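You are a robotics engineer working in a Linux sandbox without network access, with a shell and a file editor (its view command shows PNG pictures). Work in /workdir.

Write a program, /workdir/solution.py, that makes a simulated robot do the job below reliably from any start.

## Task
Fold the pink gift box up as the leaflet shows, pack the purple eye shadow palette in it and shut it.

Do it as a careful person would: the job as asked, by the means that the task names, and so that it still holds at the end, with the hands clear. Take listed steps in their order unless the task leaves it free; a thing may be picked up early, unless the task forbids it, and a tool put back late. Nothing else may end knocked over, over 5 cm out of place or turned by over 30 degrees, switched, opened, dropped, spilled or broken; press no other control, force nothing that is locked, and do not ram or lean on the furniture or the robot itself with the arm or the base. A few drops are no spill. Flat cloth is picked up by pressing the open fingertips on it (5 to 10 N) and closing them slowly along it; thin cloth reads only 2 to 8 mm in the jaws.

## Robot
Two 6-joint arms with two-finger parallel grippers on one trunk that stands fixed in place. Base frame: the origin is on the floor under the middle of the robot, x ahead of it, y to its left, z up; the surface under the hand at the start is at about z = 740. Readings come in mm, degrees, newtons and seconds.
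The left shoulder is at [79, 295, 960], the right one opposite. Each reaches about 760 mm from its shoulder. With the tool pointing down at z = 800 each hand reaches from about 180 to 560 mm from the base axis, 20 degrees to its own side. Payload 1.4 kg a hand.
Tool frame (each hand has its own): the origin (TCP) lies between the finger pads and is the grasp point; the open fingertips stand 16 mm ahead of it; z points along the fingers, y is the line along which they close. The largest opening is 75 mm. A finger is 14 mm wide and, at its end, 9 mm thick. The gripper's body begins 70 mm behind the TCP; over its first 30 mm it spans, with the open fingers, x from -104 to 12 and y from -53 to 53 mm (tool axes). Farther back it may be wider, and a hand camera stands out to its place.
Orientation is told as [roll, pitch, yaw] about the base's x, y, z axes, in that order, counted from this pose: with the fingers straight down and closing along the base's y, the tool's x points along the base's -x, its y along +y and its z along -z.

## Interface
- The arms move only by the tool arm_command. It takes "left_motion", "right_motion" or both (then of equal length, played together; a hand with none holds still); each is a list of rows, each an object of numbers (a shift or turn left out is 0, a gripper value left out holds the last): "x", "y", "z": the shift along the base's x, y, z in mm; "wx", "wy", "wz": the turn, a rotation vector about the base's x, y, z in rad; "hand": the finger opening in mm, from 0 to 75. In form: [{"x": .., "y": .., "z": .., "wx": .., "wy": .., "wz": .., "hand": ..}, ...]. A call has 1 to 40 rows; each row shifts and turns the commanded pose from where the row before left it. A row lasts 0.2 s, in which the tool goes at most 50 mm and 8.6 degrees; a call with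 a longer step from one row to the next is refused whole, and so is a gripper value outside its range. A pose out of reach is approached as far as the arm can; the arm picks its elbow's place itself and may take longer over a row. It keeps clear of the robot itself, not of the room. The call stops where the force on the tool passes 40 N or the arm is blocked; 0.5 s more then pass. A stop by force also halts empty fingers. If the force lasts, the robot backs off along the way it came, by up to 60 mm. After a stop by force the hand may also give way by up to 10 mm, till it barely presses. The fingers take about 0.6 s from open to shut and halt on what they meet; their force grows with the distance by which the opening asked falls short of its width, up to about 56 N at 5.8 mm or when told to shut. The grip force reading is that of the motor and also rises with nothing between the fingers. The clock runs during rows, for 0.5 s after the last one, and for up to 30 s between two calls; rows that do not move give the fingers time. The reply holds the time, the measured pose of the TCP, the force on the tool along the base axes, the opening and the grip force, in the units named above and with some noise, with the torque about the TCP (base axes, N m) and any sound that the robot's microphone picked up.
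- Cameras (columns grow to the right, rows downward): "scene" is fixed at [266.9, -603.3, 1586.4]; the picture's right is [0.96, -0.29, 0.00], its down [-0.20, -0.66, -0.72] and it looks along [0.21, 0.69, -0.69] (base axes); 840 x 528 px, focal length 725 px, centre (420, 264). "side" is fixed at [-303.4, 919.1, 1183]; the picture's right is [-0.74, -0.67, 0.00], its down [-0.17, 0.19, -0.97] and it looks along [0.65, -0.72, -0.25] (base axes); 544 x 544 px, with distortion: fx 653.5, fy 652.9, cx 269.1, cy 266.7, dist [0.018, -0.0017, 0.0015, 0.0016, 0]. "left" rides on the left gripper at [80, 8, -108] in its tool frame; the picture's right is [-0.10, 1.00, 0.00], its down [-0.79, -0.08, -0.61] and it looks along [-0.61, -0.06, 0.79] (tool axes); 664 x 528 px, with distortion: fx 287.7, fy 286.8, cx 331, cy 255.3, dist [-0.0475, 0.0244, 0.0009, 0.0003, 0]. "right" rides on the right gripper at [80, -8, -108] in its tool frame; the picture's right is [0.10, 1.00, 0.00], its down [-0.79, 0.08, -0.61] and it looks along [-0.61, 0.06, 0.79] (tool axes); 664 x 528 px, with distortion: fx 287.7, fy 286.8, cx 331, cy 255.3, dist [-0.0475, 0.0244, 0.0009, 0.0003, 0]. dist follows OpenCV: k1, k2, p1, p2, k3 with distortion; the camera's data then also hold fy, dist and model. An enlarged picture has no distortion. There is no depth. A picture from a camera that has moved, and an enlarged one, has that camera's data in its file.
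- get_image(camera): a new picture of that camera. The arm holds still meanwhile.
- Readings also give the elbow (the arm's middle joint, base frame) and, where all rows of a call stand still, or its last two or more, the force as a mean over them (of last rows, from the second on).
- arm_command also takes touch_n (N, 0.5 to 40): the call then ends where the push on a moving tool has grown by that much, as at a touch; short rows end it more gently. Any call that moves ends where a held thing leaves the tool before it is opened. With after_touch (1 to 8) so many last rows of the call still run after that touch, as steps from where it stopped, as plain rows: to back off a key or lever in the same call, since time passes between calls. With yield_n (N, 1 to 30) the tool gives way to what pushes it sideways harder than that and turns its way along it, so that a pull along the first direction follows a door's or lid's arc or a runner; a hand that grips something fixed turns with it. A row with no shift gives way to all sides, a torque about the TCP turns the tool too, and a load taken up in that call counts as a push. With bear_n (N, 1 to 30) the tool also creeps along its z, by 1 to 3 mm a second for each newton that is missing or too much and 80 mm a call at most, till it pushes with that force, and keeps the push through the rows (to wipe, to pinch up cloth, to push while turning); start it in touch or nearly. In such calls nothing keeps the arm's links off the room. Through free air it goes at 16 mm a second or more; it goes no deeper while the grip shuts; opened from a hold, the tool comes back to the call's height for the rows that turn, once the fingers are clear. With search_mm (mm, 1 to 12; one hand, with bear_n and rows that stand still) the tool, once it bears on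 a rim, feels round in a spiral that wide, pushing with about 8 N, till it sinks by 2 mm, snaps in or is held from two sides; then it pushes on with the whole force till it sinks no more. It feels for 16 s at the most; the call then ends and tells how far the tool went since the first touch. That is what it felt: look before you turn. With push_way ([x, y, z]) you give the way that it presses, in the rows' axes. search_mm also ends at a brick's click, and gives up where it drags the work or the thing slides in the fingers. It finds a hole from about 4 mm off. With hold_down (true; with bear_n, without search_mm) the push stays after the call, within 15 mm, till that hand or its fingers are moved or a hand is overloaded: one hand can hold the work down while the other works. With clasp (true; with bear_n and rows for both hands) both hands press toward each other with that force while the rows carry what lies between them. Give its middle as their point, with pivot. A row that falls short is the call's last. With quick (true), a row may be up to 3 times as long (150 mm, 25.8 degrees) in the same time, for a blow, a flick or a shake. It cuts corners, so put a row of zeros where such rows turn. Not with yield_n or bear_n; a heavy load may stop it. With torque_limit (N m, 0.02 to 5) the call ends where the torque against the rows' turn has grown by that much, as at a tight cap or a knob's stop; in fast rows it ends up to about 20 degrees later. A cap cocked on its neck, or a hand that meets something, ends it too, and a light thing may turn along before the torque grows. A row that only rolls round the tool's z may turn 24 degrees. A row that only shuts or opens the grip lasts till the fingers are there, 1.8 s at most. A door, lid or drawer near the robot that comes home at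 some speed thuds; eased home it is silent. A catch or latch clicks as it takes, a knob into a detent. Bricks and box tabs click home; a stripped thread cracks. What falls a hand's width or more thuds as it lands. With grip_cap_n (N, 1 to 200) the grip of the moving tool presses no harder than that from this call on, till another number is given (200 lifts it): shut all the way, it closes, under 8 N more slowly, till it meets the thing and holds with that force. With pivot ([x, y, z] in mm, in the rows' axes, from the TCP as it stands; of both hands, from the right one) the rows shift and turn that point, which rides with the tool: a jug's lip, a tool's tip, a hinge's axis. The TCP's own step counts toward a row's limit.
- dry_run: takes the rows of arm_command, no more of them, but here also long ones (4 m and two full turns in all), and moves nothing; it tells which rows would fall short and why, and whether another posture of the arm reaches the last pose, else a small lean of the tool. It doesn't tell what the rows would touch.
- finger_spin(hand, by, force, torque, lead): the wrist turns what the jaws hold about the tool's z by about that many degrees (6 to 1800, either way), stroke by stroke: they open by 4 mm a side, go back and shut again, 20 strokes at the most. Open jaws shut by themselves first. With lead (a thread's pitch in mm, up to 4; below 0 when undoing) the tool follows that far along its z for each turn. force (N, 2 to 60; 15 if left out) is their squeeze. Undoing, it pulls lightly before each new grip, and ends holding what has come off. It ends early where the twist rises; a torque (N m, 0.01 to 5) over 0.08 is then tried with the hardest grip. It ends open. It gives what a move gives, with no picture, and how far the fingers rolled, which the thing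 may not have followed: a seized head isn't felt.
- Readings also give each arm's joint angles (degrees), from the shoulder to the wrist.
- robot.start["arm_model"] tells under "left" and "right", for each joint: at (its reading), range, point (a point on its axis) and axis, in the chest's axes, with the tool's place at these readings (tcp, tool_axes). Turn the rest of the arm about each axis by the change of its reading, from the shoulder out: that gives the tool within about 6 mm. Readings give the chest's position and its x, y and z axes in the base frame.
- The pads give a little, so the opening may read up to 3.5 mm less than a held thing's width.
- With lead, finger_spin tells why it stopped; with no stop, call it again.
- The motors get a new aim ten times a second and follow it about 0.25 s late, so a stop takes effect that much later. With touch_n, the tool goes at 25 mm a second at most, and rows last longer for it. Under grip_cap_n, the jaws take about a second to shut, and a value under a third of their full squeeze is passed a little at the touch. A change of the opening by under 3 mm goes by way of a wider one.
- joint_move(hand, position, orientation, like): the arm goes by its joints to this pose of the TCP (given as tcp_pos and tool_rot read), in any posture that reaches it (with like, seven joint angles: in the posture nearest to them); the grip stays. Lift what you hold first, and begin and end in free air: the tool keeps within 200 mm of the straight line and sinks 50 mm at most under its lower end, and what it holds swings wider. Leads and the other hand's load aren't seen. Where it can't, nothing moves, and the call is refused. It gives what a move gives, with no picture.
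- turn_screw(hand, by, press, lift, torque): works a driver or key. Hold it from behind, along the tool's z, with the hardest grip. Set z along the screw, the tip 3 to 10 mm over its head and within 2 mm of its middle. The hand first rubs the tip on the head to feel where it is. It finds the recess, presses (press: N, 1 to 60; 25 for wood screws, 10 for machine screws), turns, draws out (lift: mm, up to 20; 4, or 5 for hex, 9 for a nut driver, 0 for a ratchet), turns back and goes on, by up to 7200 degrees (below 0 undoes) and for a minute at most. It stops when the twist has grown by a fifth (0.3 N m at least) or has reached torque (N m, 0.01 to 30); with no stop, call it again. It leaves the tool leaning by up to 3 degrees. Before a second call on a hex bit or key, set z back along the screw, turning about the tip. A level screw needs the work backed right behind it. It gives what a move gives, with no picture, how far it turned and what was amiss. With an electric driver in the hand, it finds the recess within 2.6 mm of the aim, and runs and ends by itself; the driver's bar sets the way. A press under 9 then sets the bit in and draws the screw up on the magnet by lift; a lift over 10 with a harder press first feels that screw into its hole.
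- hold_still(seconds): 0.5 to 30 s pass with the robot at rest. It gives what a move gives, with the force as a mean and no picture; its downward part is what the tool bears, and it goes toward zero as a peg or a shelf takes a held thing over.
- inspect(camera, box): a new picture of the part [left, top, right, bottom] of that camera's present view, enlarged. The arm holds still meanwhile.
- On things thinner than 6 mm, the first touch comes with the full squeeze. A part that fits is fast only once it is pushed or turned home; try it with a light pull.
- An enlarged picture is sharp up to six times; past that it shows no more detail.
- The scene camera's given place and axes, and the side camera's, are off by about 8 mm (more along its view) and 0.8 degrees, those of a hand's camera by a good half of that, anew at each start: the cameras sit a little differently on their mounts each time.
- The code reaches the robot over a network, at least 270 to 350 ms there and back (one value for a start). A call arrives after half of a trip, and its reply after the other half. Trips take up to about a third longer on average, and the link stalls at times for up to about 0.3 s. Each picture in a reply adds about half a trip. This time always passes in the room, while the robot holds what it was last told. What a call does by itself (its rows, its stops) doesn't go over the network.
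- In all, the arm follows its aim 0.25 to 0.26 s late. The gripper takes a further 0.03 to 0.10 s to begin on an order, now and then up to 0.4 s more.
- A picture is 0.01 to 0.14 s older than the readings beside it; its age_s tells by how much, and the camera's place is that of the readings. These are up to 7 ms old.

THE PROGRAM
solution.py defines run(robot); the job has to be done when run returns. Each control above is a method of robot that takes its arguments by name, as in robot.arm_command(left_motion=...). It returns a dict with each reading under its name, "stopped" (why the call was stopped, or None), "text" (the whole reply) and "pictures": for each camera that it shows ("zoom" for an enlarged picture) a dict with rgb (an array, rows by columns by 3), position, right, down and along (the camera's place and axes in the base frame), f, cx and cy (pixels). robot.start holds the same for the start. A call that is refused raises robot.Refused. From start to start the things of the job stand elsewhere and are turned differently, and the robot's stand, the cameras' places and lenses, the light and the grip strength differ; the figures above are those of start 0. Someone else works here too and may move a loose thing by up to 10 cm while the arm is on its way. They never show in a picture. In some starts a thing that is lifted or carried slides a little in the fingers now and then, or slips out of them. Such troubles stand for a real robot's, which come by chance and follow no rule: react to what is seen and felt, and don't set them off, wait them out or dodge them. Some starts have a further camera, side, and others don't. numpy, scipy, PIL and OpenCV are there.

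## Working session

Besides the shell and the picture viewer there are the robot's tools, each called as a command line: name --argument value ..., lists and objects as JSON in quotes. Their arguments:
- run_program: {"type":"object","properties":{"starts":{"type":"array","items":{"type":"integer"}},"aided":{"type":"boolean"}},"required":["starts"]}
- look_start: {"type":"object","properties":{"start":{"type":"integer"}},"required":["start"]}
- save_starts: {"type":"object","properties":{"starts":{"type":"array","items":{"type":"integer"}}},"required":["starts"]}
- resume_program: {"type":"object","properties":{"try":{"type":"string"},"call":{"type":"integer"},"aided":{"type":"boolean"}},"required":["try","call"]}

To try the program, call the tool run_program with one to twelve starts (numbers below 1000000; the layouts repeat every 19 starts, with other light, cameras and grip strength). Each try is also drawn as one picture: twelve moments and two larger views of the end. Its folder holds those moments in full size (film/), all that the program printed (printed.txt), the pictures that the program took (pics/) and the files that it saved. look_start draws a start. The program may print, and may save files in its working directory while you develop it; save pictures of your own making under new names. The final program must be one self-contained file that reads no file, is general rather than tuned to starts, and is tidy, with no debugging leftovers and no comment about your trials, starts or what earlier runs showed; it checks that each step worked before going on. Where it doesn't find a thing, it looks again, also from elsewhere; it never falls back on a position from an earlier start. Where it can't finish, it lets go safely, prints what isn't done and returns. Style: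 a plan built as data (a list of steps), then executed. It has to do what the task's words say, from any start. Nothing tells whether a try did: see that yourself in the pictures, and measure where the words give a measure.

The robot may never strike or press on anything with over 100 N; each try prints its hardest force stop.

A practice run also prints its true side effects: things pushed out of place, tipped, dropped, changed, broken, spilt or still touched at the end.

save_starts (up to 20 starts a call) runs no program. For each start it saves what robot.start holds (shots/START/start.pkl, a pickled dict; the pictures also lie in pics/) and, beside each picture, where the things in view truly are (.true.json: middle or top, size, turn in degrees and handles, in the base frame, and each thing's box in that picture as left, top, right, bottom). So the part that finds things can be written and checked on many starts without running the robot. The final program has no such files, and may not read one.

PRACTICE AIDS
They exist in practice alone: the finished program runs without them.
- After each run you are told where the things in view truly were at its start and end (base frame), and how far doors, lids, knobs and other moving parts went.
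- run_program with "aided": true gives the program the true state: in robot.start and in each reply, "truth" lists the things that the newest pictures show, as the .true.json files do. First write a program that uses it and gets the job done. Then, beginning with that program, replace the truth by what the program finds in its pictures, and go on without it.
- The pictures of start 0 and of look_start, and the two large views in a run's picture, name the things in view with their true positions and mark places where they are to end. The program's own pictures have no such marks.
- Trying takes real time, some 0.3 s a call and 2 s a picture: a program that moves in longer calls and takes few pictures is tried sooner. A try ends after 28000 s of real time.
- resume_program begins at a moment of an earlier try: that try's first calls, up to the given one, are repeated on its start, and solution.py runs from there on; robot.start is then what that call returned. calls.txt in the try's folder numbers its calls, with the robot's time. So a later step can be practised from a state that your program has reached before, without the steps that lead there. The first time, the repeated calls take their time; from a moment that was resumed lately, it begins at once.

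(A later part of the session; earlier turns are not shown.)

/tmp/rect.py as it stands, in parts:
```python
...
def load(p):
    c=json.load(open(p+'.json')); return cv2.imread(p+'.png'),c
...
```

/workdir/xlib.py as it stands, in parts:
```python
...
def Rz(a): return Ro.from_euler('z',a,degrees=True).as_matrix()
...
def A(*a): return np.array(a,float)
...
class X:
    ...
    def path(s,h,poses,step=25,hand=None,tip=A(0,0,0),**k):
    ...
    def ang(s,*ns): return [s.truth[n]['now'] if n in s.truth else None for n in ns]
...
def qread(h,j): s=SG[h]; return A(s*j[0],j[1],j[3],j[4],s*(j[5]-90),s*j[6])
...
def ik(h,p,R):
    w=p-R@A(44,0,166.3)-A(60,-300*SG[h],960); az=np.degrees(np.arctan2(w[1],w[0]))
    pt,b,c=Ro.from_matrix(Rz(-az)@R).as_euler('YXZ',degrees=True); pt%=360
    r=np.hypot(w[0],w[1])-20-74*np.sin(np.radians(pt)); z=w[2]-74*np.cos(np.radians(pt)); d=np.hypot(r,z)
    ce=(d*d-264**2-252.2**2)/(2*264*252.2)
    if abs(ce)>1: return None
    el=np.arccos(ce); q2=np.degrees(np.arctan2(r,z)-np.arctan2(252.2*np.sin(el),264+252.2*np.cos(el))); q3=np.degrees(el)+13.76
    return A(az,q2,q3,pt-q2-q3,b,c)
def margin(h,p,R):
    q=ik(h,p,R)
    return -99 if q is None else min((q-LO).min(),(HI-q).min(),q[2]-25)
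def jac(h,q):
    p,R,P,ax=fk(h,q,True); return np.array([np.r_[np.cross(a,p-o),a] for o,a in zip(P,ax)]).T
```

run_program --starts '[5,14]' --aided true

```text
start 5: the program ran to its end; ended at 153 s after 102 calls; force stops 0; side effects: none; picture: runs/007_start5/film.png
truly, at the start (base frame, mm): pink gift box middle [384.0, 36.0, 741.0], turned 40.0 degrees; purple eye shadow palette middle [224.0, -192.0, 749.0], turned 172.0 degrees; pink gift box inside top [383.0, 37.0, 743.0], turned 40.0 degrees; pink gift box left front ear middle [360.0, -89.0, 741.0], turned to -0.0 degrees (shut 90.0, open 0.0); pink gift box left side middle [309.0, -27.0, 741.0], turned to -0.0 degrees (shut 90.0, open 0.0); pink gift box left back ear middle [259.0, 33.0, 741.0], turned to 0.0 degrees (shut 90.0, open 0.0); pink gift box left lid wing middle [219.0, 98.0, 741.0], turned to 0.0 degrees (shut 90.0, open 0.0); pink gift box back wall middle [334.0, 96.0, 741.0], turned to -0.0 degrees (shut 90.0, open 0.0); pink gift box lid middle [288.0, 152.0, 741.0], turned to -0.0 degrees (shut 90.0, open 0.0); pink gift box front wall middle [434.0, -24.0, 741.0], turned to -0.0 degrees (shut 90.0, open 0.0); pink gift box wall top middle [450.0, -44.0, 741.0], turned to -0.0 degrees (shut 90.0, open 0.0); pink gift box inner wall middle [466.0, -62.0, 741.0], turned to 0.0 degrees (shut 90.0, open 0.0); pink gift box lid flap middle [244.0, 205.0, 741.0], turned to 0.0 degrees (shut 90.0, open 0.0); pink gift box right back ear middle [410.0, 158.0, 741.0], turned to 0.0 degrees (shut 90.0, open 0.0); pink gift box right lid wing middle [353.0, 210.0, 741.0], turned to 0.0 degrees (shut 90.0, open 0.0); pink gift box right side middle [460.0, 99.0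, 741.0], turned to -0.0 degrees (shut 90.0, open 0.0)
truly, at the end (base frame, mm): pink gift box middle [389.0, 32.0, 741.0], turned 40.0 degrees; purple eye shadow palette middle [224.0, -192.0, 749.0], turned 172.0 degrees; pink gift box inside top [388.0, 34.0, 743.0], turned 40.0 degrees; folded lilac t-shirt middle [369.0, -434.0, 769.0], turned -89.0 degrees; pink gift box lid flap middle [248.0, 201.0, 741.0], turned to -0.0 degrees (shut 90.0, open 0.0); folded lilac t-shirt middle [386.0, -429.0, 749.0], turned -91.0 degrees; pink gift box right lid wing middle [358.0, 206.0, 742.0], turned to -0.0 degrees (shut 90.0, open 0.0); pink gift box lid middle [292.0, 149.0, 742.0], turned to -0.0 degrees (shut 90.0, open 0.0); pink gift box right back ear middle [414.0, 155.0, 742.0], turned to 0.1 degrees (shut 90.0, open 0.0); pink gift box left lid wing middle [223.0, 95.0, 742.0], turned to 0.0 degrees (shut 90.0, open 0.0); white washing basket middle [425.0, 540.0, 785.0], turned 180.0 degrees; pink gift box back wall middle [339.0, 92.0, 742.0], turned to 0.0 degrees (shut 90.0, open 0.0); lilac t-shirt middle [448.0, 548.0, 788.0]; pink gift box left front ear middle [365.0, -92.0, 742.0], turned to -0.0 degrees (shut 90.0, open 0.0); pink gift box left back ear middle [264.0, 29.0, 742.0], turned to 0.1 degrees (shut 90.0, open 0.0); pink gift box left side middle [313.0, -30.0, 742.0], turned to 0.1 degrees (shut 90.0, open 0.0)
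truly, parts that move: pink gift box left front ear turns from 90 (shut) to 0 (open) degrees: -0 at the start, -0 to -0 on the way, -0 at the end; pink gift box left side turns from 90 (shut) to 0 (open) degrees: -0 at the start, -0 to 0.1 on the way, 0.1 at the end; pink gift box left back ear turns from 90 (shut) to 0 (open) degrees: 0 at the start, 0 to 0.1 on the way, 0.1 at the end; pink gift box left lid wing turns from 90 (shut) to 0 (open) degrees: 0 at the start, 0 to 0 on the way, 0 at the end; pink gift box back wall turns from 90 (shut) to 0 (open) degrees: -0 at the start, -0 to 0.1 on the way, 0 at the end; pink gift box lid turns from 90 (shut) to 0 (open) degrees: -0 at the start, -0 to -0 on the way, -0 at the end; pink gift box front wall turns from 90 (shut) to 0 (open) degrees: -0 at the start, -0 to 0.2 on the way, 0.2 at the end; pink gift box wall top turns from 90 (shut) to 0 (open) degrees: -0 at the start, -0 to -0 on the way, 0 at the end
skip y 25
skip y 38

start 14: the program ran to its end; ended at 161 s after 102 calls; force stops 0; side effects: none; picture: runs/007_start14/film.png
truly, at the start (base frame, mm): pink gift box middle [420.0, 82.0, 741.0], turned -128.0 degrees; purple eye shadow palette middle [325.0, -142.0, 749.0], turned 160.0 degrees; pink gift box inside top [421.0, 81.0, 743.0], turned -128.0 degrees; pink gift box inner wall middle [319.0, 160.0, 741.0], turned to 0.0 degrees (shut 90.0, open 0.0); pink gift box wall top middle [338.0, 145.0, 741.0], turned to -0.0 degrees (shut 90.0, open 0.0); pink gift box front wall middle [358.0, 130.0, 741.0], turned to -0.0 degrees (shut 90.0, open 0.0); pink gift box right front ear middle [296.0, 54.0, 741.0], turned to -0.0 degrees (shut 90.0, open 0.0); pink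 gift box left front ear middle [416.0, 209.0, 741.0], turned to -0.0 degrees (shut 90.0, open 0.0); pink gift box right side middle [360.0, 4.0, 741.0], turned to -0.0 degrees (shut 90.0, open 0.0); pink gift box right back ear middle [421.0, -43.0, 741.0], turned to 0.0 degrees (shut 90.0, open 0.0); pink gift box right lid wing middle [488.0, -81.0, 741.0], turned to 0.0 degrees (shut 90.0, open 0.0); pink gift box left side middle [480.0, 160.0, 741.0], turned to -0.0 degrees (shut 90.0, open 0.0); folded lilac t-shirt middle [419.0, -384.0, 769.0], turned -89.0 degrees; pink gift box back wall middle [482.0, 34.0, 741.0], turned to -0.0 degrees (shut 90.0, open 0.0); folded lilac t-shirt middle [436.0, -379.0, 749.0], turned -91.0 degrees; pink gift box left back ear middle [541.0, 112.0, 741.0], turned to 0.0 degrees (shut 90.0, open 0.0)
truly, at the end (base frame, mm): pink gift box middle [421.0, 81.0, 741.0], turned -128.0 degrees; purple eye shadow palette middle [325.0, -142.0, 749.0], turned 160.0 degrees; pink gift box inside top [422.0, 80.0, 743.0], turned -128.0 degrees; folded lilac t-shirt middle [419.0, -384.0, 769.0], turned -89.0 degrees; folded lilac t-shirt middle [436.0, -379.0, 749.0], turned -91.0 degrees; pink gift box inner wall middle [320.0, 159.0, 742.0], turned to -0.0 degrees (shut 90.0, open 0.0); pink gift box left front ear middle [417.0, 208.0, 742.0], turned to 0.0 degrees (shut 90.0, open 0.0); pink gift box wall top middle [339.0, 144.0, 742.0], turned to -0.0 degrees (shut 90.0, open 0.0); pink gift box front wall middle [359.0, 129.0, 742.0], turned to 0.0 degrees (shut 90.0, open 0.0); pink gift box left side middle [481.0, 159.0, 742.0], turned to 0.0 degrees (shut 90.0, open 0.0); pink gift box right front ear middle [297.0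, 53.0, 742.0], turned to 0.0 degrees (shut 90.0, open 0.0); white washing basket middle [475.0, 590.0, 785.0], turned 180.0 degrees; pink gift box right back ear middle [422.0, -44.0, 742.0], turned to 0.0 degrees (shut 90.0, open 0.0); lilac t-shirt middle [498.0, 598.0, 788.0]; pink gift box right lid wing middle [488.0, -82.0, 742.0], turned to -0.0 degrees (shut 90.0, open 0.0); pink gift box right side middle [360.0, 3.0, 742.0], turned to 0.0 degrees (shut 90.0, open 0.0)
truly, parts that move: pink gift box inner wall turns from 90 (shut) to 0 (open) degrees: 0 at the start, 0 to 0 on the way, -0 at the end; pink gift box wall top turns from 90 (shut) to 0 (open) degrees: -0 at the start, -0 to -0 on the way, -0 at the end; pink gift box front wall turns from 90 (shut) to 0 (open) degrees: -0 at the start, -0 to -0 on the way, 0 at the end; pink gift box right front ear turns from 90 (shut) to 0 (open) degrees: -0 at the start, -0 to -0 on the way, 0 at the end; pink gift box left front ear turns from 90 (shut) to 0 (open) degrees: -0 at the start, -0 to -0 on the way, 0 at the end; pink gift box right side turns from 90 (shut) to 0 (open) degrees: -0 at the start, -0 to -0 on the way, 0 at the end; pink gift box right back ear turns from 90 (shut) to 0 (open) degrees: 0 at the start, 0 to 0 on the way, 0 at the end; pink gift box right lid wing turns from 90 (shut) to 0 (open) degrees: 0 at the start, 0 to 0 on the way, -0 at the end
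skip y 25
skip y 38
```

```bash
cd /workdir; cat > /tmp/f.py <<'EOF'
import pickle,numpy as np,cv2
D,_=pickle.load(open('runs/007_start14/cal.pkl','rb'))
o=[]
for i in (2,17):
    im=D[i][3]['rgb']; L=np.log(cv2.GaussianBlur(im.astype(np.float32),(0,0),0.7)+6); g=L[...,0]+L[...,2]-2*L[...,1]
    o.append(np.hstack([im[...,::-1],cv2.applyColorMap(np.clip((g+0.25)*300,0,255).astype(np.uint8),cv2.COLORMAP_JET)]))
cv2.imwrite('/tmp/m.png',np.vstack(o))
EOF
python3 /tmp/f.py
```

```text
(no output)
```

View /tmp/m.png

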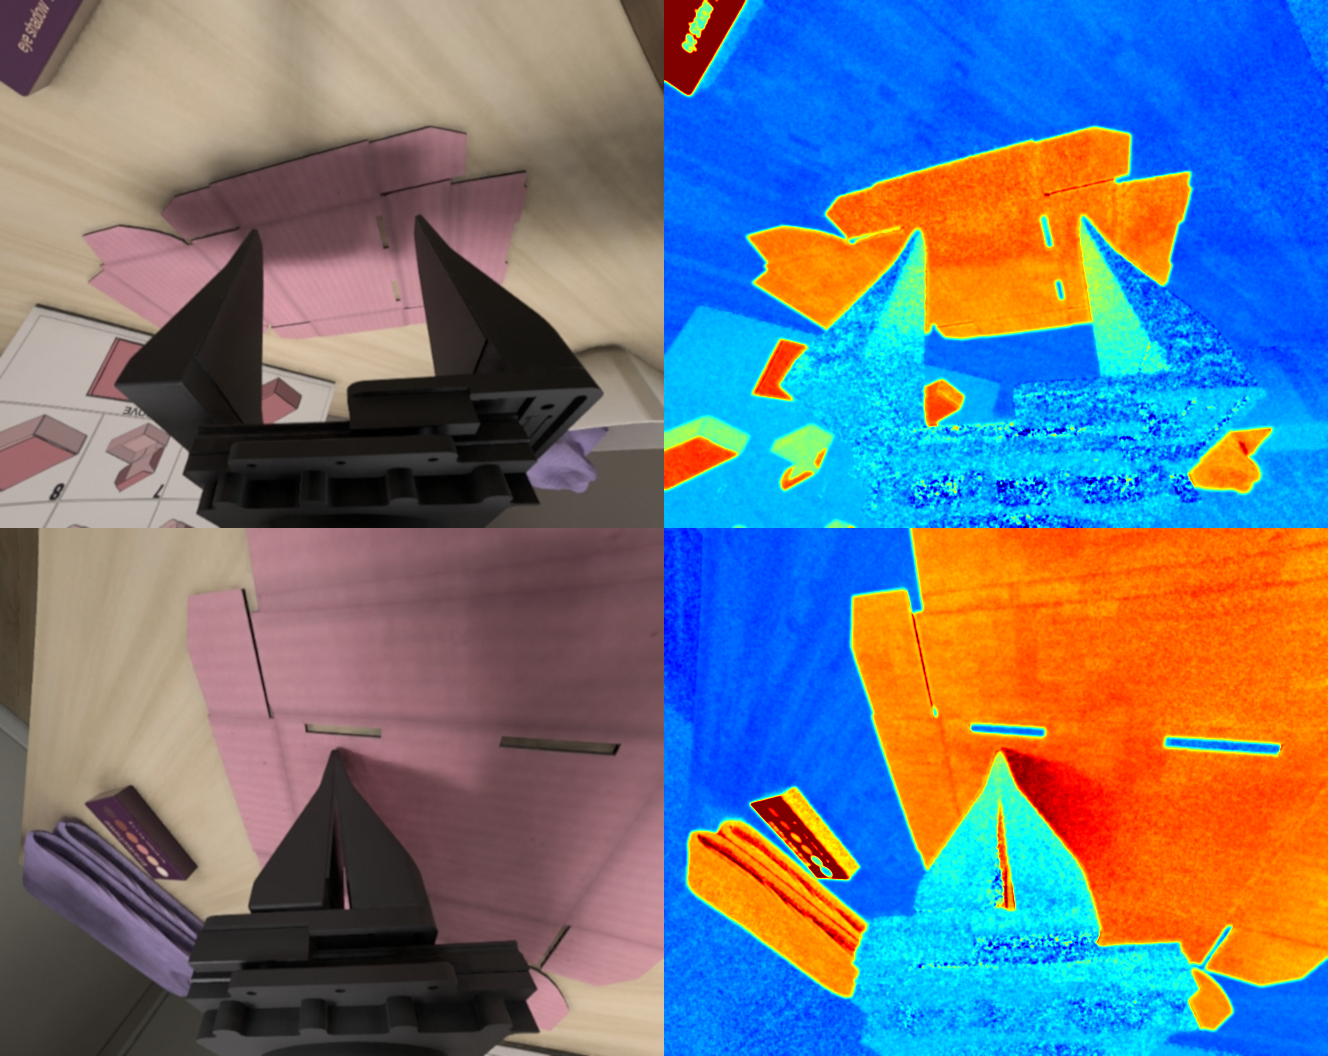

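```bash
cd /workdir; cat > vis.py <<'EOF'
import numpy as np, cv2
from scipy.optimize import least_squares
from xlib import *
ZB,ZT=0.7,2.3
def rv(w):
    return cv2.Rodrigues(np.asarray(w,float))[0]
def sym(*pts): return list(pts)+[(-x,y) for x,y in pts[::-1]]
def _panels():
    P={'base':(None,(0,0),(1,0),sym((76.5,-56.6),(76.5,56.6))),
       'front':('base',(0,-56.6),(-1,0),sym((77.8,-99.7),(77.8,-60.5),(76.5,-56.6))),
       'top':('front',(0,-99.7),(-1,0),sym((74,-106.3),(74,-99.7))),
       'inner':('top',(0,-106.3),(-1,0),sym((70.7,-146.9),(74,-106.3))),
       'back':('base',(0,56.6),(1,0),sym((76.5,56.6),(76.5,99.4))),
       'lid':('back',(0,99.4),(1,0),sym((72.3,99.4),(72.3,202.5))),
       'flap':('lid',(0,202.5),(1,0),sym((67,202.5),(55.2,236.7)))}
    for s,n in((1,'R'),(-1,'L')):
        m=lambda pts:[(s*x,y) for x,y in pts][::s]
        P['side'+n]=('base',(s*76.5,0),(0,-s),m([(76.5,-53.2),(119.5,-53.2),(119.5,53.2),(76.5,53.2)]))
        P['fear'+n]=('side'+n,(0,-53.2),(-1,0),m([(79.7,-108.8),(107.7,-108.8),(118,-89),(118,-53.2),(79.7,-53.2)]))
        P['bear'+n]=('side'+n,(0,53.2),(1,0),m([(79.7,53.2),(118,53.2),(118,83),(107.3,103.2),(79.7,103.2)]))
        P['wing'+n]=('lid',(s*72,0),(0,-s),m([(72,105.5),(78,106.5),(86.3,112.3),(97,125),(107,143.7),(107,181.8),(72,195)]))
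        P['tab'+n]=('inner',(0,0),(1,0),m([(26,-149.9),(58,-149.9),(59.5,-146.9),(24.5,-146.9)]))
    return P
PANELS=_panels(); NAMES=list(PANELS)
SLOTS=[[(s*24,-52),(s*60.3,-52),(s*60.3,-47.8),(s*24,-47.8)][::s] for s in(1,-1)]
def frames(ang):
    """4x4 pose of each panel in the box's frame"""
    F={}
    for n,(par,pt,ax,_) in PANELS.items():
        T=np.eye(4); a=ang.get(n,0.)
        if a:
            R=rv(np.radians(a)*A(ax[0],ax[1],0)); o=A(pt[0],pt[1],1.5); T[:3,:3]=R; T[:3,3]=o-R@o
        F[n]=T if par is None else F[par]@T
    return np.array([F[n] for n in NAMES])
def _planes(poly):
    p=np.array(poly,float); d=np.roll(p,-1,0)-p; n=np.c_[d[:,1],-d[:,0]]/np.linalg.norm(d,axis=1)[:,None]
    return np.vstack([np.c_[n,0*n[:,0]],[0,0,1],[0,0,-1]]),np.r_[(n*p).sum(1),ZT,-ZB]
PLANES=[_planes(PANELS[n][3]) for n in NAMES]
def cast(F,o,d):
    """first panel hit by rays o+t*d (box frame): distance, panel, face"""
    best=np.full(len(d),np.inf); who=np.full(len(d),-1); face=who.copy()
    for i,(N,c) in enumerate(PLANES):
        R,t=F[i,:3,:3],F[i,:3,3]; ol=(o-t)@R; den=d@(R@N.T); num=c-N@ol
        den=np.where(np.abs(den)<1e-9,1e-9,den); tt=num/den
        ent=np.where(den<0,tt,-np.inf); tin=ent.max(1); tout=np.where(den>0,tt,np.inf).min(1)
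        hit=(tin<tout)&(tin>0)&(tin<best)
        if i==0:
            q=ol+(d@R)*np.where(hit,tin,0)[:,None]; q2=ol+(d@R)*np.where(hit,tout,0)[:,None]
            ins=lambda q:(np.abs(np.abs(q[:,0])-42.15)<18.15)&(np.abs(q[:,1]+49.9)<2.1)
            hit&=~(ins(q)&ins(q2))
        best[hit]=tin[hit]; who[hit]=i; face[hit]=ent.argmax(1)[hit]
    return best,who,face
def _samples(step=5):
    out=[]
    for i,n in enumerate(NAMES):
        for poly in [PANELS[n][3]]+(SLOTS if i==0 else []):
            p=np.array(poly,float)
            for a,b in zip(p,np.roll(p,-1,0)):
                L=np.linalg.norm(b-a); k=max(1,int(round(L/step)))
                for u in (np.arange(k)+.5)/k:
                    for z in(ZB,ZT): out.append((i,*(a+u*(b-a)),z,*((b-a)/L),0))
    out=np.array(out); return out[:,0].astype(int),out[:,1:4],out[:,4:]
SP,SX,SD=_samples()
class View:
    def __init__(s,pic):
        s.f=A(pic['f'],pic.get('fy',pic['f'])); s.c=A(pic['cx'],pic['cy']); im=pic['rgb']
        if 'dist' in pic:
            K=np.array([[s.f[0],0,s.c[0]],[0,s.f[1],s.c[1]],[0,0,1]]); im=cv2.undistort(im,K,np.array(pic['dist'],float))
        s.rgb=im; s.R=np.array([pic['right'],pic['down'],pic['along']],float).T; s.p=A(*pic['position'])
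        u,_,vt=np.linalg.svd(s.R); s.R=u@vt
        b=cv2.GaussianBlur(im.astype(np.float32),(0,0),0.7); L=np.log(b+6); s.L=L
        s.g=L[...,0]+L[...,2]-2*L[...,1]; s.rb=L[...,0]-L[...,2]; s.v=b.max(2)
        S=np.clip((s.g-0.14)/0.2,-1,1); dark=np.clip((s.v-45)/25,0,1)
        s.S=np.where(S>0,S*np.clip((s.rb-0.02)/0.08,0,1)*np.maximum(dark,np.clip((s.g-0.25)/0.1,0,1)),S*np.clip((s.v-60)/25,0,1)).astype(np.float32)
    def proj(s,Pc): return s.c+s.f*Pc[...,:2]/Pc[...,2:]
    def rays(s,uv):
        d=np.c_[(uv-s.c)/s.f,np.ones(len(uv))]; return d/np.linalg.norm(d,axis=1)[:,None]
def samp(M,uv): return cv2.remap(M,uv[...,0].astype(np.float32),uv[...,1].astype(np.float32),cv2.INTER_LINEAR,borderValue=0)
def to_cam(F,R,p,idx,X): return (np.einsum('nij,nj->ni',F[idx,:3,:3],X)+F[idx,:3,3]-p)@R
def outline(v,F,R,p):
    """sample points on the outline of the box as seen by a camera at (R,p) in the box frame"""
    Pc=to_cam(F,R,p,SP,SX); k=np.where(Pc[:,2]>15)[0]; uv=v.proj(Pc[k]); h,w=v.S.shape
    ok=(uv[:,0]>4)&(uv[:,1]>4)&(uv[:,0]<w-5)&(uv[:,1]<h-5); k,uv=k[ok],uv[ok]
    t=v.proj(to_cam(F,R,p,SP[k],SX[k]+SD[k]*0.1))-uv; t/=np.linalg.norm(t,axis=1)[:,None]+1e-9; n=np.c_[t[:,1],-t[:,0]]
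    hit=lambda e:cast(F,p,v.rays(uv+e*n)@R.T)[1]>=0
    a,b=hit(0.15),hit(-0.15); n[a]*=-1; ok=(a!=b)&~hit(3)&hit(-3)
    return k[ok],uv[ok],n[ok]
def match(v,uv,n,reach):
    e=np.arange(-reach-3,reach+3.1,0.5); prof=samp(v.S,uv[:,None]+e[None,:,None]*n[:,None])
    cs=np.c_[np.zeros(len(uv)),np.cumsum(prof,1)]; j=np.arange(6,len(e)-6)
    ins=(cs[:,j]-cs[:,j-6])/6; out=(cs[:,j+7]-cs[:,j+1])/6
    sc=np.where((ins>0.35)&(out<-0.35),ins-out-0.3*np.abs(e[j])/reach,-9); b=sc.argmax(1); ok=sc.max(1)>0
    r=np.arange(len(uv)); w=prof[r[:,None],j[b][:,None]+np.arange(-5,6)]; hi=w[:,:3].max(1,keepdims=True); lo=w[:,-3:].min(1,keepdims=True)
    off=e[j[b]]-2.75+0.5*np.clip((w-lo)/(hi-lo+1e-6),0,1).sum(1)
    return ok,off
def fit(views,model,x0,sig,reaches=(30,15,8,4,3),mean=None):
    """model(x) -> (panel frames, [(R,p) of each view in the box frame])"""
    x=np.array(x0,float); mean=x.copy() if mean is None else mean; sig=np.array(sig,float)
    for reach in reaches:
        F,cams=model(x); C=[]; tot=0
        for v,(R,p) in zip(views,cams):
            k,uv,n=outline(v,F,R,p); tot+=len(k)
            if len(k): ok,off=match(v,uv,n,reach); C.append((k[ok],n[ok],((uv*n).sum(1)+off)[ok]))
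            else: C.append((k,n,np.zeros(0)))
        def res(x):
            F,cams=model(x)
            return np.concatenate([(v.proj(to_cam(F,R,p,SP[k],SX[k]))*n).sum(1)-t for v,(R,p),(k,n,t) in zip(views,cams,C)])
        for it in range(4):
            r=res(x); J=np.array([(res(x+np.eye(len(x))[i]*sig[i]*1e-3)-r)*1e3 for i in range(len(x))]).T
            c=max(0.8,reach/(2+2*it)); w=1/(1+(r/c)**2)/max(1.5,c)**2
            H=J.T@(J*w[:,None])+np.eye(len(x)); x=x-sig*np.linalg.solve(H,J.T@(w*r)+(x-mean)/sig)
    r=res(x)
    return x,dict(n=len(r),tot=tot,rms=float(np.sqrt(np.mean(np.minimum(r*r,4)))) if len(r) else 9,sd=sig*np.sqrt(np.diag(np.linalg.inv(H))),cov=np.linalg.inv(H)*np.outer(sig,sig),C=C,r=r)
def draw(v,F,R,p,scale=1):
    im=cv2.resize(np.ascontiguousarray(v.rgb[...,::-1]),None,fx=scale,fy=scale,interpolation=cv2.INTER_CUBIC)
    Pc=to_cam(F,R,p,SP,SX); k=Pc[:,2]>15; Pc=Pc[k]; d=np.linalg.norm(Pc,axis=1); t,_,_=cast(F,p,(Pc/d[:,None])@R.T)
    for u in v.proj(Pc[t>d-1.0]):
        if np.abs(u).max()<3000: cv2.circle(im,tuple(np.round((u+.5)*scale-.5).astype(int)),1,(0,255,0),-1)
    return im
EOF
cat > /tmp/c1.py <<'EOF'
import sys; sys.path.insert(0,'/workdir')
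from vis import *
np.set_printoptions(suppress=True,precision=1,linewidth=150)
for run in ('007_start5','007_start14'):
  D,_=pickle.load(open(f'runs/{run}/cal.pkl','rb')); F=frames({}); out=[]; ims=[]
  for h,tag,rd,pic,pc,Rc,b in D:
    v=View(pic); B=Rz(b['yaw']); c=A(*b['centre'][:2],740)
    R1,p1=B.T@v.R,B.T@(v.p-c)
    model=lambda x:(F,[(rv(x[:3])@R1,p1+x[3:])])
    x,info=fit([v],model,np.zeros(6),[.06]*3+[12]*3,(40,30,15,8,4,3))
    R,p=model(x)[1][0]; out.append((h,tag,rd,R,p,info['cov'],info['n'],info['rms'],b,v.R,v.p,pc,Rc))
    if run[-1]=='4' and len(out)%2: print(h,tag,np.degrees(B@x[:3]),B@x[3:],info['n'],info['tot'],'%.2f'%info['rms'],info['sd'][3:])
    ims.append(draw(v,F,R,p))
  pickle.dump(out,open(f'/tmp/{run}.pkl','wb'))
cv2.imwrite('/tmp/m.png',np.vstack([np.hstack([ims[2],ims[17]]),np.hstack([ims[5],ims[30]])]))
EOF
time python3 /tmp/c1.py
```

```text
left park [0.1 3.1 1.3] [12.8 -7.5 -0. ] 160 278 0.18 [2.2 0.8 1.9]
left free [3.5 1.6 1.2] [ 16.2   5.2 -13.3] 226 307 0.25 [0.3 0.6 0.5]
left free [3.5 1.6 1.6] [10.4 -2.4 -5. ] 271 328 0.26 [0.8 0.6 0.7]
left free [3.1 2.2 1.4] [ 8.8 -2.6 -2. ] 158 292 0.40 [0.6 0.4 0.3]
left free [3.3 2.7 1.2] [ 16.3  -0.5 -14.4] 164 290 0.38 [0.5 0.8 0.5]
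left free [2.8 2.2 1.5] [10.7 -2.  -3.8] 202 303 0.28 [1.4 0.5 0.4]
left free [3.1 2.  1.2] [ 9.2 -0.6 -4.1] 161 286 0.28 [0.7 0.5 0.5]
left free [1.9 3.4 1. ] [17.  -5.5 -5.6] 211 318 0.36 [0.5 0.3 0.2]
left ('press', 'x', 8) [3.1 2.6 1.3] [ 8.  -2.2 -1.1] 125 243 0.32 [0.5 0.3 0.3]
left ('press', 'x', 35) [2.8 3.4 1.1] [ 7.  -4.7  3. ] 80 177 0.38 [0.6 0.3 0.4]
left ('press', 'x', -20) [3.1 1.6 1.3] [12.3  2.4 -4.6] 166 327 0.35 [0.4 0.2 0.4]
left ('press', 'y', 10) [3.1 2.  1.3] [ 9.4 -1.8 -2.6] 131 268 0.44 [0.6 0.3 0.2]
left ('press', 'y', -30) [2.4 2.9 1.1] [ 9.   0.3 -3.2] 116 180 0.22 [0.4 0.6 0.4]
right free [ 4.1 -1.5  4.3] [ -7.7   0.8 -11.2] 112 259 0.26 [0.3 1.  0.7]
right free [ 1.2 -0.6  4.5] [-11.5   5.4  -3.9] 209 293 0.29 [0.7 0.5 0.5]
right free [ 1.9 -5.4  4.3] [ 1.  11.2 -2.4] 115 141 0.22 [0.6 1.3 1.5]
right free [-0.  -4.3  3.7] [-4.2 12.1  3.4] 158 173 0.20 [0.4 1.2 1.4]
right free [ 2.8 -5.2  5.1] [ -1.8   5.5 -10.8] 164 217 0.24 [0.4 0.9 1.2]
right free [ 2.8 -5.   4.7] [ 2.  11.2 -4.1] 109 148 0.19 [0.9 1.7 1.9]
right free [ 2.5 -4.8  4.9] [-8.6 -1.1 -9.2] 244 323 0.33 [0.4 0.5 0.5]
real	0m32.020s
user	0m31.401s
sys	0m0.935s
```

View /tmp/m.png

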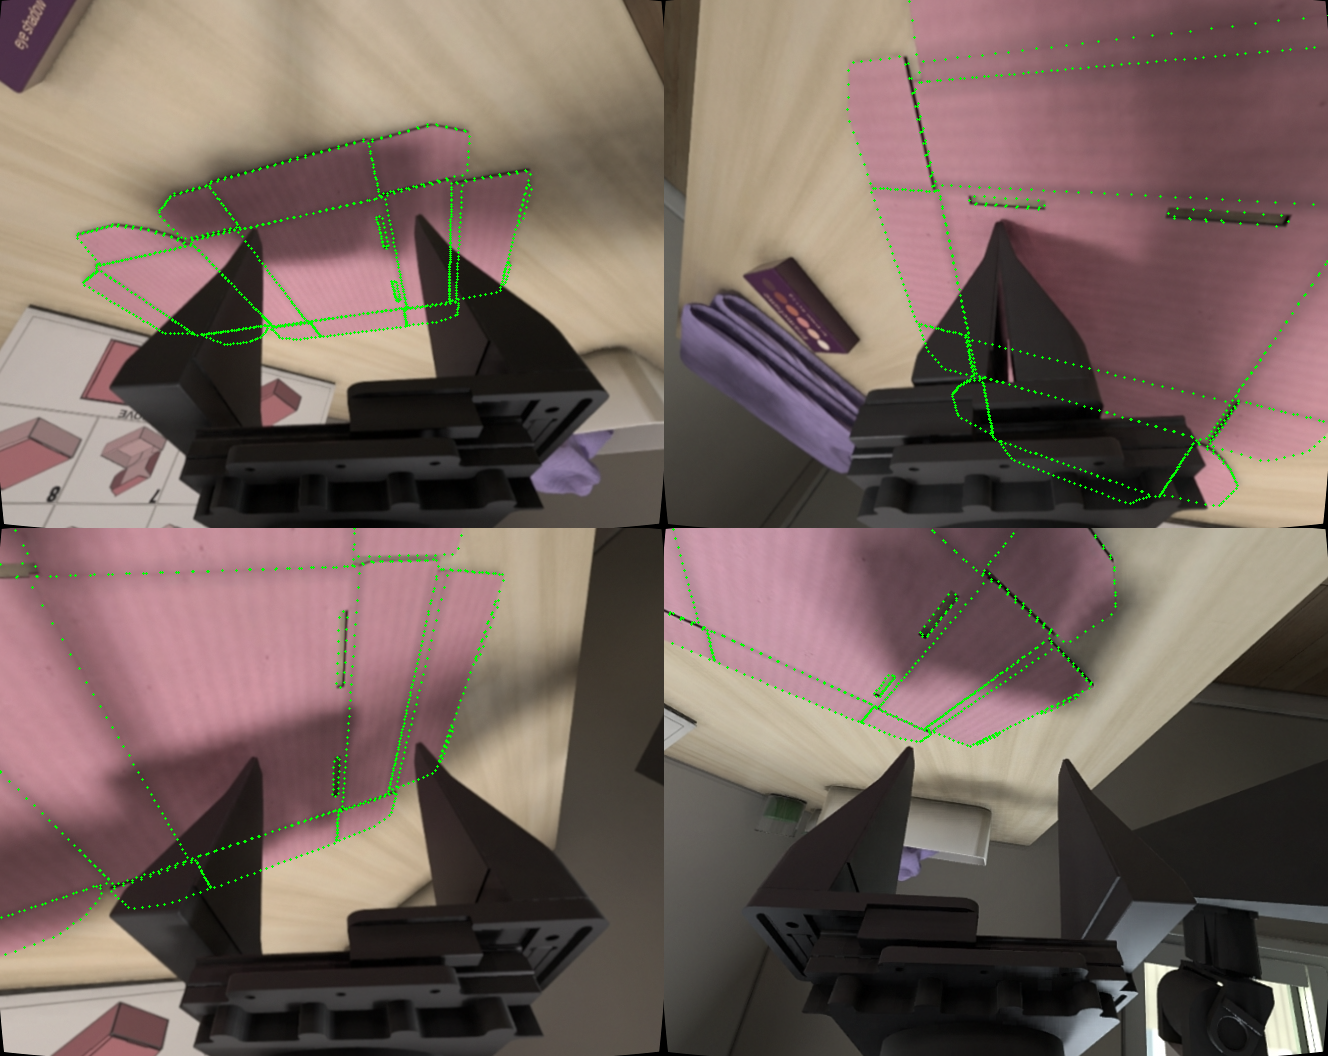

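```bash
cd /workdir; cat > /tmp/c2.py <<'EOF'
import sys; sys.path.insert(0,'/workdir')
from vis import *
np.set_printoptions(suppress=True,precision=1,linewidth=170)
def mount(h):
    s=-SG[h]; al=A(-0.609,-0.06*s,0.791); ri=A(-0.0975*s,0.995,0); al/=np.linalg.norm(al); ri-=al*(ri@al); ri/=np.linalg.norm(ri)
    return np.array([ri,np.cross(al,ri),al]).T,A(80,8*s,-108)
def gravt(h,q):
    p,R,P,ax=fk(h,q,True); pts=[((P[1]+P[2])/2,1.2,2),((P[2]+P[3])/2,1.0,3),((P[3]+P[4])/2,0.45,4),(P[4]+R[:,2]*10,0.4,5),(P[4]+R[:,2]*70,0.6,6)]
    return A(*[sum(ax[j]@np.cross(c-P[j],A(0,0,-9.81*m))/1000 for c,m,l in pts if l>j) for j in range(6)])
for run in ('007_start5','007_start14'):
  out=pickle.load(open(f'/tmp/{run}.pkl','rb'))
  for h in ('left','right'):
    O=[o for o in out if o[0]==h and o[6]>60 and o[7]<0.6 and o[1]=='free']
    b0=O[0][8]; Rm,pm=mount(h)
    for name,npar in (('offsets+mount',15),('+flex',20),('+base',26)):
      def pred(x,o):
        x=np.r_[x,np.zeros(26-len(x))]
        q=ik(h,A(*o[2][h+'_tcp_pos']),rot(o[2][h+'_tool_rot'])); q=(q+qread(h,o[2][h+'_joint angles']))/2
        qq=q+x[:6]+np.r_[0,x[15:20]]*gravt(h,q); p,R=fk(h,qq); o1=A(60,-300*SG[h],920)
        Rb=rv(np.radians(x[20:23])); p=o1+Rb@(p-o1)+x[23:26]; R=Rb@R
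        B=Rz(b0['yaw']+x[14]); c=A(*(b0['centre'][:2]+x[12:14]),740)
        return B.T@R@rv(np.radians(x[6:9]))@Rm, B.T@(p+R@(pm+x[9:12])-c), B
      tipc=Rm.T@(A(0,0,16)-pm)
      def err(x):
        E=[]
        for o in O:
            R,p,B=pred(x,o); E.append(np.r_[B@(o[4]+o[3]@tipc-p-R@tipc),np.degrees(B@Ro.from_matrix(o[3]@R.T).as_rotvec())])
        return np.array(E)
      sig=np.r_[[4]*6,[.5]*3,[4]*3,.4,.4,.3,[1]*5,[1]*3,[5]*3][:npar]
      r=least_squares(lambda x:np.r_[(err(x)/A(.7,.7,.7,.2,.2,.2)).ravel(),x/sig],np.zeros(npar))
      E=err(r.x); print(run,h,name,len(O),'rms',np.sqrt((E**2).mean(0)).round(2),'x',r.x)
    if h=='left': print('raw',err(np.zeros(15))[:7].tolist().__repr__()[:0]); print(np.c_[err(np.zeros(15)),E][:8])
EOF
python3 /tmp/c2.py
```

```text
007_start5 left offsets+mount 14 rms [1.1 0.9 0.8 0.3 0.2 0.3] x [ 0.1  0.3  0.4 -0.1 -0.9  1.  -0.  -0.2  0.   3.6 -0.7 -2.7 -1.4  1.1  0.1]
007_start5 left +flex 14 rms [0.8 0.8 0.6 0.2 0.2 0.3] x [ 0.1  1.  -0.8 -0.  -0.9  1.3 -0.1 -0.2  0.1  3.7 -0.7 -2.7 -1.   0.8 -0.1 -0.1  0.2  0.5 -0.7  0. ]
007_start5 left +base 14 rms [0.6 0.4 0.4 0.2 0.1 0.2] x [ 0.   1.2  0.3 -0.5 -0.5  1.1  0.  -0.3  0.   3.5 -0.4 -1.8 -0.   0.   0.  -0.1  0.2  0.4  0.6 -0.   0.1 -0.7  0.   3.8 -2.4  2. ]
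raw 
[[ 0.3  9.4 -1.1  1.5 -0.2 -0.7  0.5  0.3  0.3 -0.2 -0.1  0.2]
 [-1.8  3.  -2.9  2.  -0.3 -1.1 -0.3  0.2 -0.1  0.2 -0.1 -0.1]
 [-2.5 -0.3 -0.4  1.8 -0.  -0.4 -0.  -0.3 -0.3  0.1 -0.1  0. ]
 [ 1.1  4.9 -0.5  1.1 -0.3 -0.9  0.5 -0.1  0.6 -0.   0.   0.2]
 [ 1.2 -0.6  0.1  0.7  0.2 -1.2  0.4  0.4 -0.1 -0.2  0.1  0.1]
 [ 0.1  6.   0.3  0.9 -0.3 -0.9  0.1  0.4 -0.1  0.2 -0.   0.1]
 [ 0.6  6.4 -0.   1.3 -0.3 -1.2 -0.8  0.3  0.3 -0.1  0.1 -0.1]
 [-2.7  2.7 -3.5  1.9 -0.7 -1.  -0.7 -0.3 -0.3  0.2 -0.2 -0.3]]
007_start5 right offsets+mount 14 rms [1.  1.  0.5 0.2 0.2 0.2] x [ 0.4  0.   0.5 -1.   1.1 -1.8  0.  -0.2 -0.  -4.6  0.1  0.8 -0.1 -0.1  0. ]
007_start5 right +flex 14 rms [0.9 0.9 0.4 0.1 0.2 0.2] x [ 0.4  0.  -0.2 -1.   1.  -1.9  0.  -0.2 -0.  -4.5  0.1  2.3 -0.1 -0.1  0.  -0.   0.1  0.4  1.   0. ]
007_start5 right +base 14 rms [0.9 0.8 0.4 0.2 0.2 0.2] x [ 0.4 -0.5  0.6 -0.4  1.  -1.8 -0.  -0.3 -0.  -4.7  0.1  2.  -0.  -0.  -0.   0.1 -0.   0.5  1.5 -0.   0.5 -0.6  0.   1.3  1.2 -4.4]
007_start14 left offsets+mount 14 rms [1.9 2.3 1.6 0.2 0.3 0.2] x [ 1.2  2.2 -2.3  3.6 -0.8 -1.4 -0.  -0.1  0.1 -3.5 -2.6  5.7 -3.8  2.   1. ]
007_start14 left +flex 14 rms [1.2 2.  1.3 0.3 0.3 0.2] x [ 1.2  4.  -4.2  3.7 -0.7 -1.  -0.1 -0.1  0.1 -3.2 -2.6  5.3 -2.7  1.4  0.8 -0.2  0.3  0.8 -2.   0. ]
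007_start14 left +base 14 rms [0.6 0.7 0.4 0.1 0.1 0.2] x [ 0.   1.8 -0.8  3.1 -0.1 -1.6  0.1 -0.3  0.  -3.5 -2.   6.1 -0.1  0.   0.2 -0.   0.1  0.4  0.6  0.   0.2 -1.   0.  14.9 -0.  -1.4]
raw 
[[  5.    9.4 -15.6   2.6   2.7   1.4   0.3   0.9  -0.1  -0.2   0.1   0.2]
 [ 11.   14.8 -13.1   3.5   1.6   1.2  -0.4   0.4  -0.3   0.1  -0.   -0.2]
 [ 10.6   5.7 -18.3   1.2   4.1   1.3   0.3  -0.1  -0.1   0.   -0.   -0.1]
 [  7.2   7.5  -9.1   3.3   1.6   1.7   0.7  -0.3   0.6  -0.1  -0.    0.3]
 [  7.2  12.9  -6.7   3.1   1.7   1.   -0.4   0.5  -0.5   0.1  -0.2  -0.1]
 [  4.3   5.4  -6.5   2.9   2.2   1.5   0.7   0.2   0.2   0.   -0.2   0.1]
 [ 10.4  11.3 -11.9   3.2   0.9   1.2  -0.1  -0.5  -0.4   0.    0.    0.1]
 [  9.3   9.5 -17.8   3.1   2.9   1.2  -0.3   0.2  -0.5  -0.1  -0.1  -0.2]]
007_start14 right offsets+mount 14 rms [1.4 1.4 1.  0.2 0.2 0.3] x [ 1.3 -0.9  2.3 -5.3  0.1 -5.4 -0.3  0.5 -0.2  0.3  1.9 -1.8  1.4  1.   1.6]
007_start14 right +flex 14 rms [1.  1.1 1.1 0.2 0.2 0.3] x [ 1.3 -1.6  0.4 -5.3  0.1 -5.4 -0.4  0.5 -0.2 -0.   2.   0.5  1.1  0.7  1.6  0.   0.5  0.2  1.9  0. ]
007_start14 right +base 14 rms [0.8 0.6 0.4 0.1 0.1 0.2] x [ -0.1  -0.8  -0.3  -4.1  -0.5  -5.4  -0.4   0.6  -0.2  -0.1   2.3  -0.2   0.1  -0.    0.4   0.1   0.1   0.6   1.1   0.   -0.3  -0.8  -0.  -13.9   3.2  -4.3]
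```

```bash
cd /workdir
cat >> /tmp/c2.py <<'EOF'
    if h=='left':
      x=r.x
      for o in out:
        if o[1][0]=='press':
          Rt=o[3]@(rv(np.radians(x[6:9]))@Rm).T; pt=o[4]-Rt@(pm+x[9:12]); n=-Rt[2]
          R,p,B=pred(x,o)
          print('PR',o[1],'n',n.round(2).tolist(),'h-16nz %.1f'%(pt[2]-3-16*n[2]),'sd %.1f'%np.sqrt(o[5][5,5]),'flexz %.1f'%((o[4]+o[3]@tipc-p-R@tipc)[2]),'cmd-read z %.1f'%(o[11][2]-o[2]['left_tcp_pos'][2]),o[2]['left_ft_force'])
EOF
python3 /tmp/c2.py | grep PR
```

```text
PR ('press', 'x', 0) n [-0.01, -0.01, 1.0] h-16nz -1.5 sd 0.2 flexz 0.5 cmd-read z -8.8 [0.8, -1.6, 4.0]
PR ('press', 'x', 8) n [-0.01, 0.12, 0.99] h-16nz -0.9 sd 0.2 flexz 1.1 cmd-read z -9.1 [-0.4, 0.2, 5.4]
PR ('press', 'x', 20) n [-0.0, 0.32, 0.95] h-16nz 0.9 sd 0.3 flexz 1.2 cmd-read z -11.0 [0.4, 0.1, 4.9]
PR ('press', 'x', 35) n [0.0, 0.56, 0.83] h-16nz 3.0 sd 0.4 flexz 1.6 cmd-read z -13.2 [-2.1, 1.1, 5.1]
PR ('press', 'x', 50) n [-0.01, 0.76, 0.65] h-16nz 4.9 sd 0.4 flexz 1.4 cmd-read z -15.1 [-2.7, 1.2, 5.8]
PR ('press', 'x', -20) n [-0.02, -0.36, 0.93] h-16nz 0.9 sd 0.3 flexz 0.8 cmd-read z -10.1 [-2.9, 1.7, 4.3]
PR ('press', 'x', -45) n [-0.03, -0.73, 0.69] h-16nz 3.6 sd 0.6 flexz 0.1 cmd-read z -12.3 [-2.3, 4.2, 5.4]
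PR ('press', 'y', 10) n [-0.18, -0.02, 0.98] h-16nz -0.3 sd 0.1 flexz 0.5 cmd-read z -9.6 [-3.1, 1.2, 4.1]
PR ('press', 'y', -12) n [0.19, -0.02, 0.98] h-16nz -0.1 sd 0.2 flexz 1.0 cmd-read z -10.1 [-0.9, 0.3, 5.8]
PR ('press', 'y', -30) n [0.5, -0.03, 0.86] h-16nz 2.2 sd 0.2 flexz 1.3 cmd-read z -12.7 [-3.3, 1.9, 10.9]
PR ('press', 'x', 0) n [-0.06, -0.01, 1.0] h-16nz -0.6 sd 0.3 flexz 1.6 cmd-read z -9.7 [-2.2, 2.5, 5.5]
PR ('press', 'x', 8) n [-0.06, 0.12, 0.99] h-16nz -0.3 sd 0.3 flexz 1.8 cmd-read z -10.0 [-1.7, -0.5, 4.7]
PR ('press', 'x', 20) n [-0.07, 0.34, 0.94] h-16nz 1.2 sd 0.4 flexz 2.0 cmd-read z -10.4 [-3.5, 1.7, 4.6]
PR ('press', 'x', 35) n [-0.08, 0.57, 0.81] h-16nz 3.4 sd 0.4 flexz 2.1 cmd-read z -10.9 [-2.4, 1.6, 5.4]
PR ('press', 'x', 50) n [-0.09, 0.77, 0.63] h-16nz 4.9 sd 1.3 flexz 1.6 cmd-read z -11.0 [-6.2, 1.6, 5.4]
PR ('press', 'x', -20) n [-0.05, -0.36, 0.93] h-16nz 1.2 sd 0.4 flexz 1.2 cmd-read z -11.9 [-0.9, 2.3, 4.8]
PR ('press', 'x', -45) n [-0.05, -0.73, 0.68] h-16nz 4.0 sd 0.5 flexz 0.6 cmd-read z -13.3 [-1.6, 1.3, 5.2]
PR ('press', 'y', 10) n [-0.23, -0.02, 0.97] h-16nz 0.6 sd 0.2 flexz 1.6 cmd-read z -8.7 [-3.6, 2.6, 4.2]
PR ('press', 'y', -12) n [0.15, -0.01, 0.99] h-16nz -0.0 sd 0.3 flexz 2.0 cmd-read z -13.2 [-1.3, -0.2, 9.2]
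PR ('press', 'y', -30) n [0.45, -0.0, 0.89] h-16nz 2.0 sd 0.4 flexz 2.8 cmd-read z -19.0 [-6.6, 5.4, 19.4]
```

```bash
cd /workdir
cat > /tmp/k.py <<'EOF'
import sys; sys.path.insert(0,'/workdir')
from xlib import *
np.set_printoptions(suppress=True,precision=2,linewidth=170)
L=pickle.load(open('runs/005_start7/log.pkl','rb'))+pickle.load(open('runs/006_start7/log.pkl','rb'))+pickle.load(open('runs/007_start5/cal.pkl','rb'))[1]+pickle.load(open('runs/007_start14/cal.pkl','rb'))[1]
Dq=[];Tq=[]
for h,r,p,R in L:
    qc=ik(h,p,R)
    if qc is None or 'short' in r['text'] or margin(h,p,R)<1: continue
    q=qread(h,r[h+'_joint angles']); J=jac(h,q); tau=J[:3].T@A(*r[h+'_ft_force'])/1000+J[3:].T@A(*r[h+'_moment'])
    Dq.append(q-qc);Tq.append(tau)
Dq=np.array(Dq);Tq=np.array(Tq)
free=np.abs(Dq).max(1)<1.5
print(len(Dq),free.sum(),'free dq sd',Dq[free].std(0),'mean',Dq[free].mean(0),'max',np.abs(Dq[free]).max(0),'tau sd',Tq[free].std(0))
for j in range(6):
    k=np.polyfit(np.radians(Dq[:,j]),Tq[:,j],1); print(j,k,np.std(Tq[:,j]-np.polyval(k,np.radians(Dq[:,j]))).round(2),np.abs(Dq[:,j]).max().round(1))
i=np.argsort(-np.abs(Dq).max(1))[:10]; print(np.c_[Dq[i],Tq[i]])
EOF
python3 /tmp/k.py
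```

```text
198 165 free dq sd [0.17 0.51 0.45 0.53 0.24 0.22] mean [ 0.   -0.11  0.08  0.1   0.03 -0.03] max [0.51 1.37 1.47 1.5  0.84 0.67] tau sd [0.44 0.72 1.27 0.99 0.15 0.14]
0 [70.22 -0.02] 0.47 2.8
1 [52.17  0.14] 0.78 3.6
2 [54.32  0.33] 1.13 1.5
3 [7.72 0.34] 0.93 9.7
4 [11.77  0.01] 0.16 3.1
5 [11.11 -0.02] 0.13 1.6
[[-2.1  -2.55  0.65  9.7   2.8  -1.16 -2.9  -2.63  0.95  2.09  0.57 -0.35]
 [-1.39 -1.32  0.31  7.89  2.87 -1.62 -2.11 -1.31  0.66  1.65  0.7  -0.33]
 [-2.82 -2.79  0.65  7.79 -0.33 -0.87 -3.55 -3.31  1.49  1.78 -0.16 -0.24]
 [-1.4  -1.52  0.17  7.15  2.5  -0.96 -1.89 -0.88  1.09  1.41  0.44 -0.14]
 [-1.29 -0.76  0.51  7.04  2.87 -1.62 -2.23 -1.02  0.17  0.9   0.69 -0.22]
 [-2.82 -1.88  0.61  7.03 -0.33 -0.87 -3.69 -2.78  1.13  1.44  0.11 -0.2 ]
 [-2.62 -1.09  0.39  6.75  0.27 -0.87 -3.53 -2.49  1.06  1.36  0.16 -0.14]
 [-1.19 -0.13  0.56  6.66  3.07 -1.62 -2.26  0.22 -0.06 -0.13  0.81 -0.13]
 [-1.4  -0.81  0.33  6.28  2.5  -0.96 -1.27 -0.47  1.2   1.29  0.29 -0.22]
 [-2.42 -0.41  0.42  5.95  0.87 -0.87 -3.24 -0.95  0.61  0.79  0.6  -0.08]]
```

```bash
cd /workdir
cat > /tmp/k2.py <<'EOF'
import sys; sys.path.insert(0,'/workdir')
from xlib import *
np.set_printoptions(suppress=True,precision=2,linewidth=170)
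for name,L in (('7',pickle.load(open('runs/005_start7/log.pkl','rb'))),('5',pickle.load(open('runs/007_start5/cal.pkl','rb'))[1]),('14',pickle.load(open('runs/007_start14/cal.pkl','rb'))[1])):
 for H in ('left','right'):
  prev=None; X_=[]
  for h,r,p,R in L:
    if h!=H: continue
    qc=ik(h,p,R)
    if qc is None: prev=None; continue
    q=qread(h,r[h+'_joint angles'])
    if prev is not None and p[2]>775:
        qb=ik(h,p+(prev[0]-p)*0.05,Ro.from_rotvec(0.05*Ro.from_matrix(prev[1]@R.T).as_rotvec()).as_matrix()@R)
        if qb is not None: X_.append(np.r_[(qc-qb)*20,q-qc])
    prev=(p,R)
  X_=np.array(X_)
  if len(X_)<5: continue
  d=X_[:,:6]; e=X_[:,6:]
  print(name,H,len(X_),'up',A(*[e[d[:,j]>2,j].mean() for j in range(6)]),'dn',A(*[e[d[:,j]<-2,j].mean() for j in range(6)]),'sd',A(*[np.r_[e[d[:,j]>2,j]-e[d[:,j]>2,j].mean(),e[d[:,j]<-2,j]-e[d[:,j]<-2,j].mean()].std() for j in range(6)]))
EOF
python3 /tmp/k2.py 2>/dev/null
```

```text
7 right 22 up [-0.12 -0.26  0.23  0.33   nan -0.11] dn [ 0.1   0.2   0.23 -0.01   nan  0.16] sd [0.1  0.51 0.77 0.92  nan 0.09]
5 left 35 up [-0.1  -0.22 -0.15 -0.02 -0.09 -0.08] dn [0.07 0.42 0.16 0.14 0.18 0.16] sd [0.15 0.19 0.29 0.25 0.14 0.18]
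5 right 15 up [-0.08 -0.23 -0.21 -0.17 -0.19 -0.13] dn [0.07 0.26 0.23 0.32 0.11 0.13] sd [0.05 0.25 0.41 0.32 0.15 0.13]
14 left 35 up [-0.07 -0.34 -0.02 -0.31 -0.11 -0.05] dn [0.14 0.39 0.36 0.12 0.29 0.19] sd [0.12 0.27 0.36 0.29 0.13 0.2 ]
14 right 15 up [-0.07 -0.45  0.11 -0.3  -0.17 -0.19] dn [0.22 0.12 0.48 0.12 0.17 0.23] sd [0.15 0.31 0.48 0.37 0.18 0.17]
```

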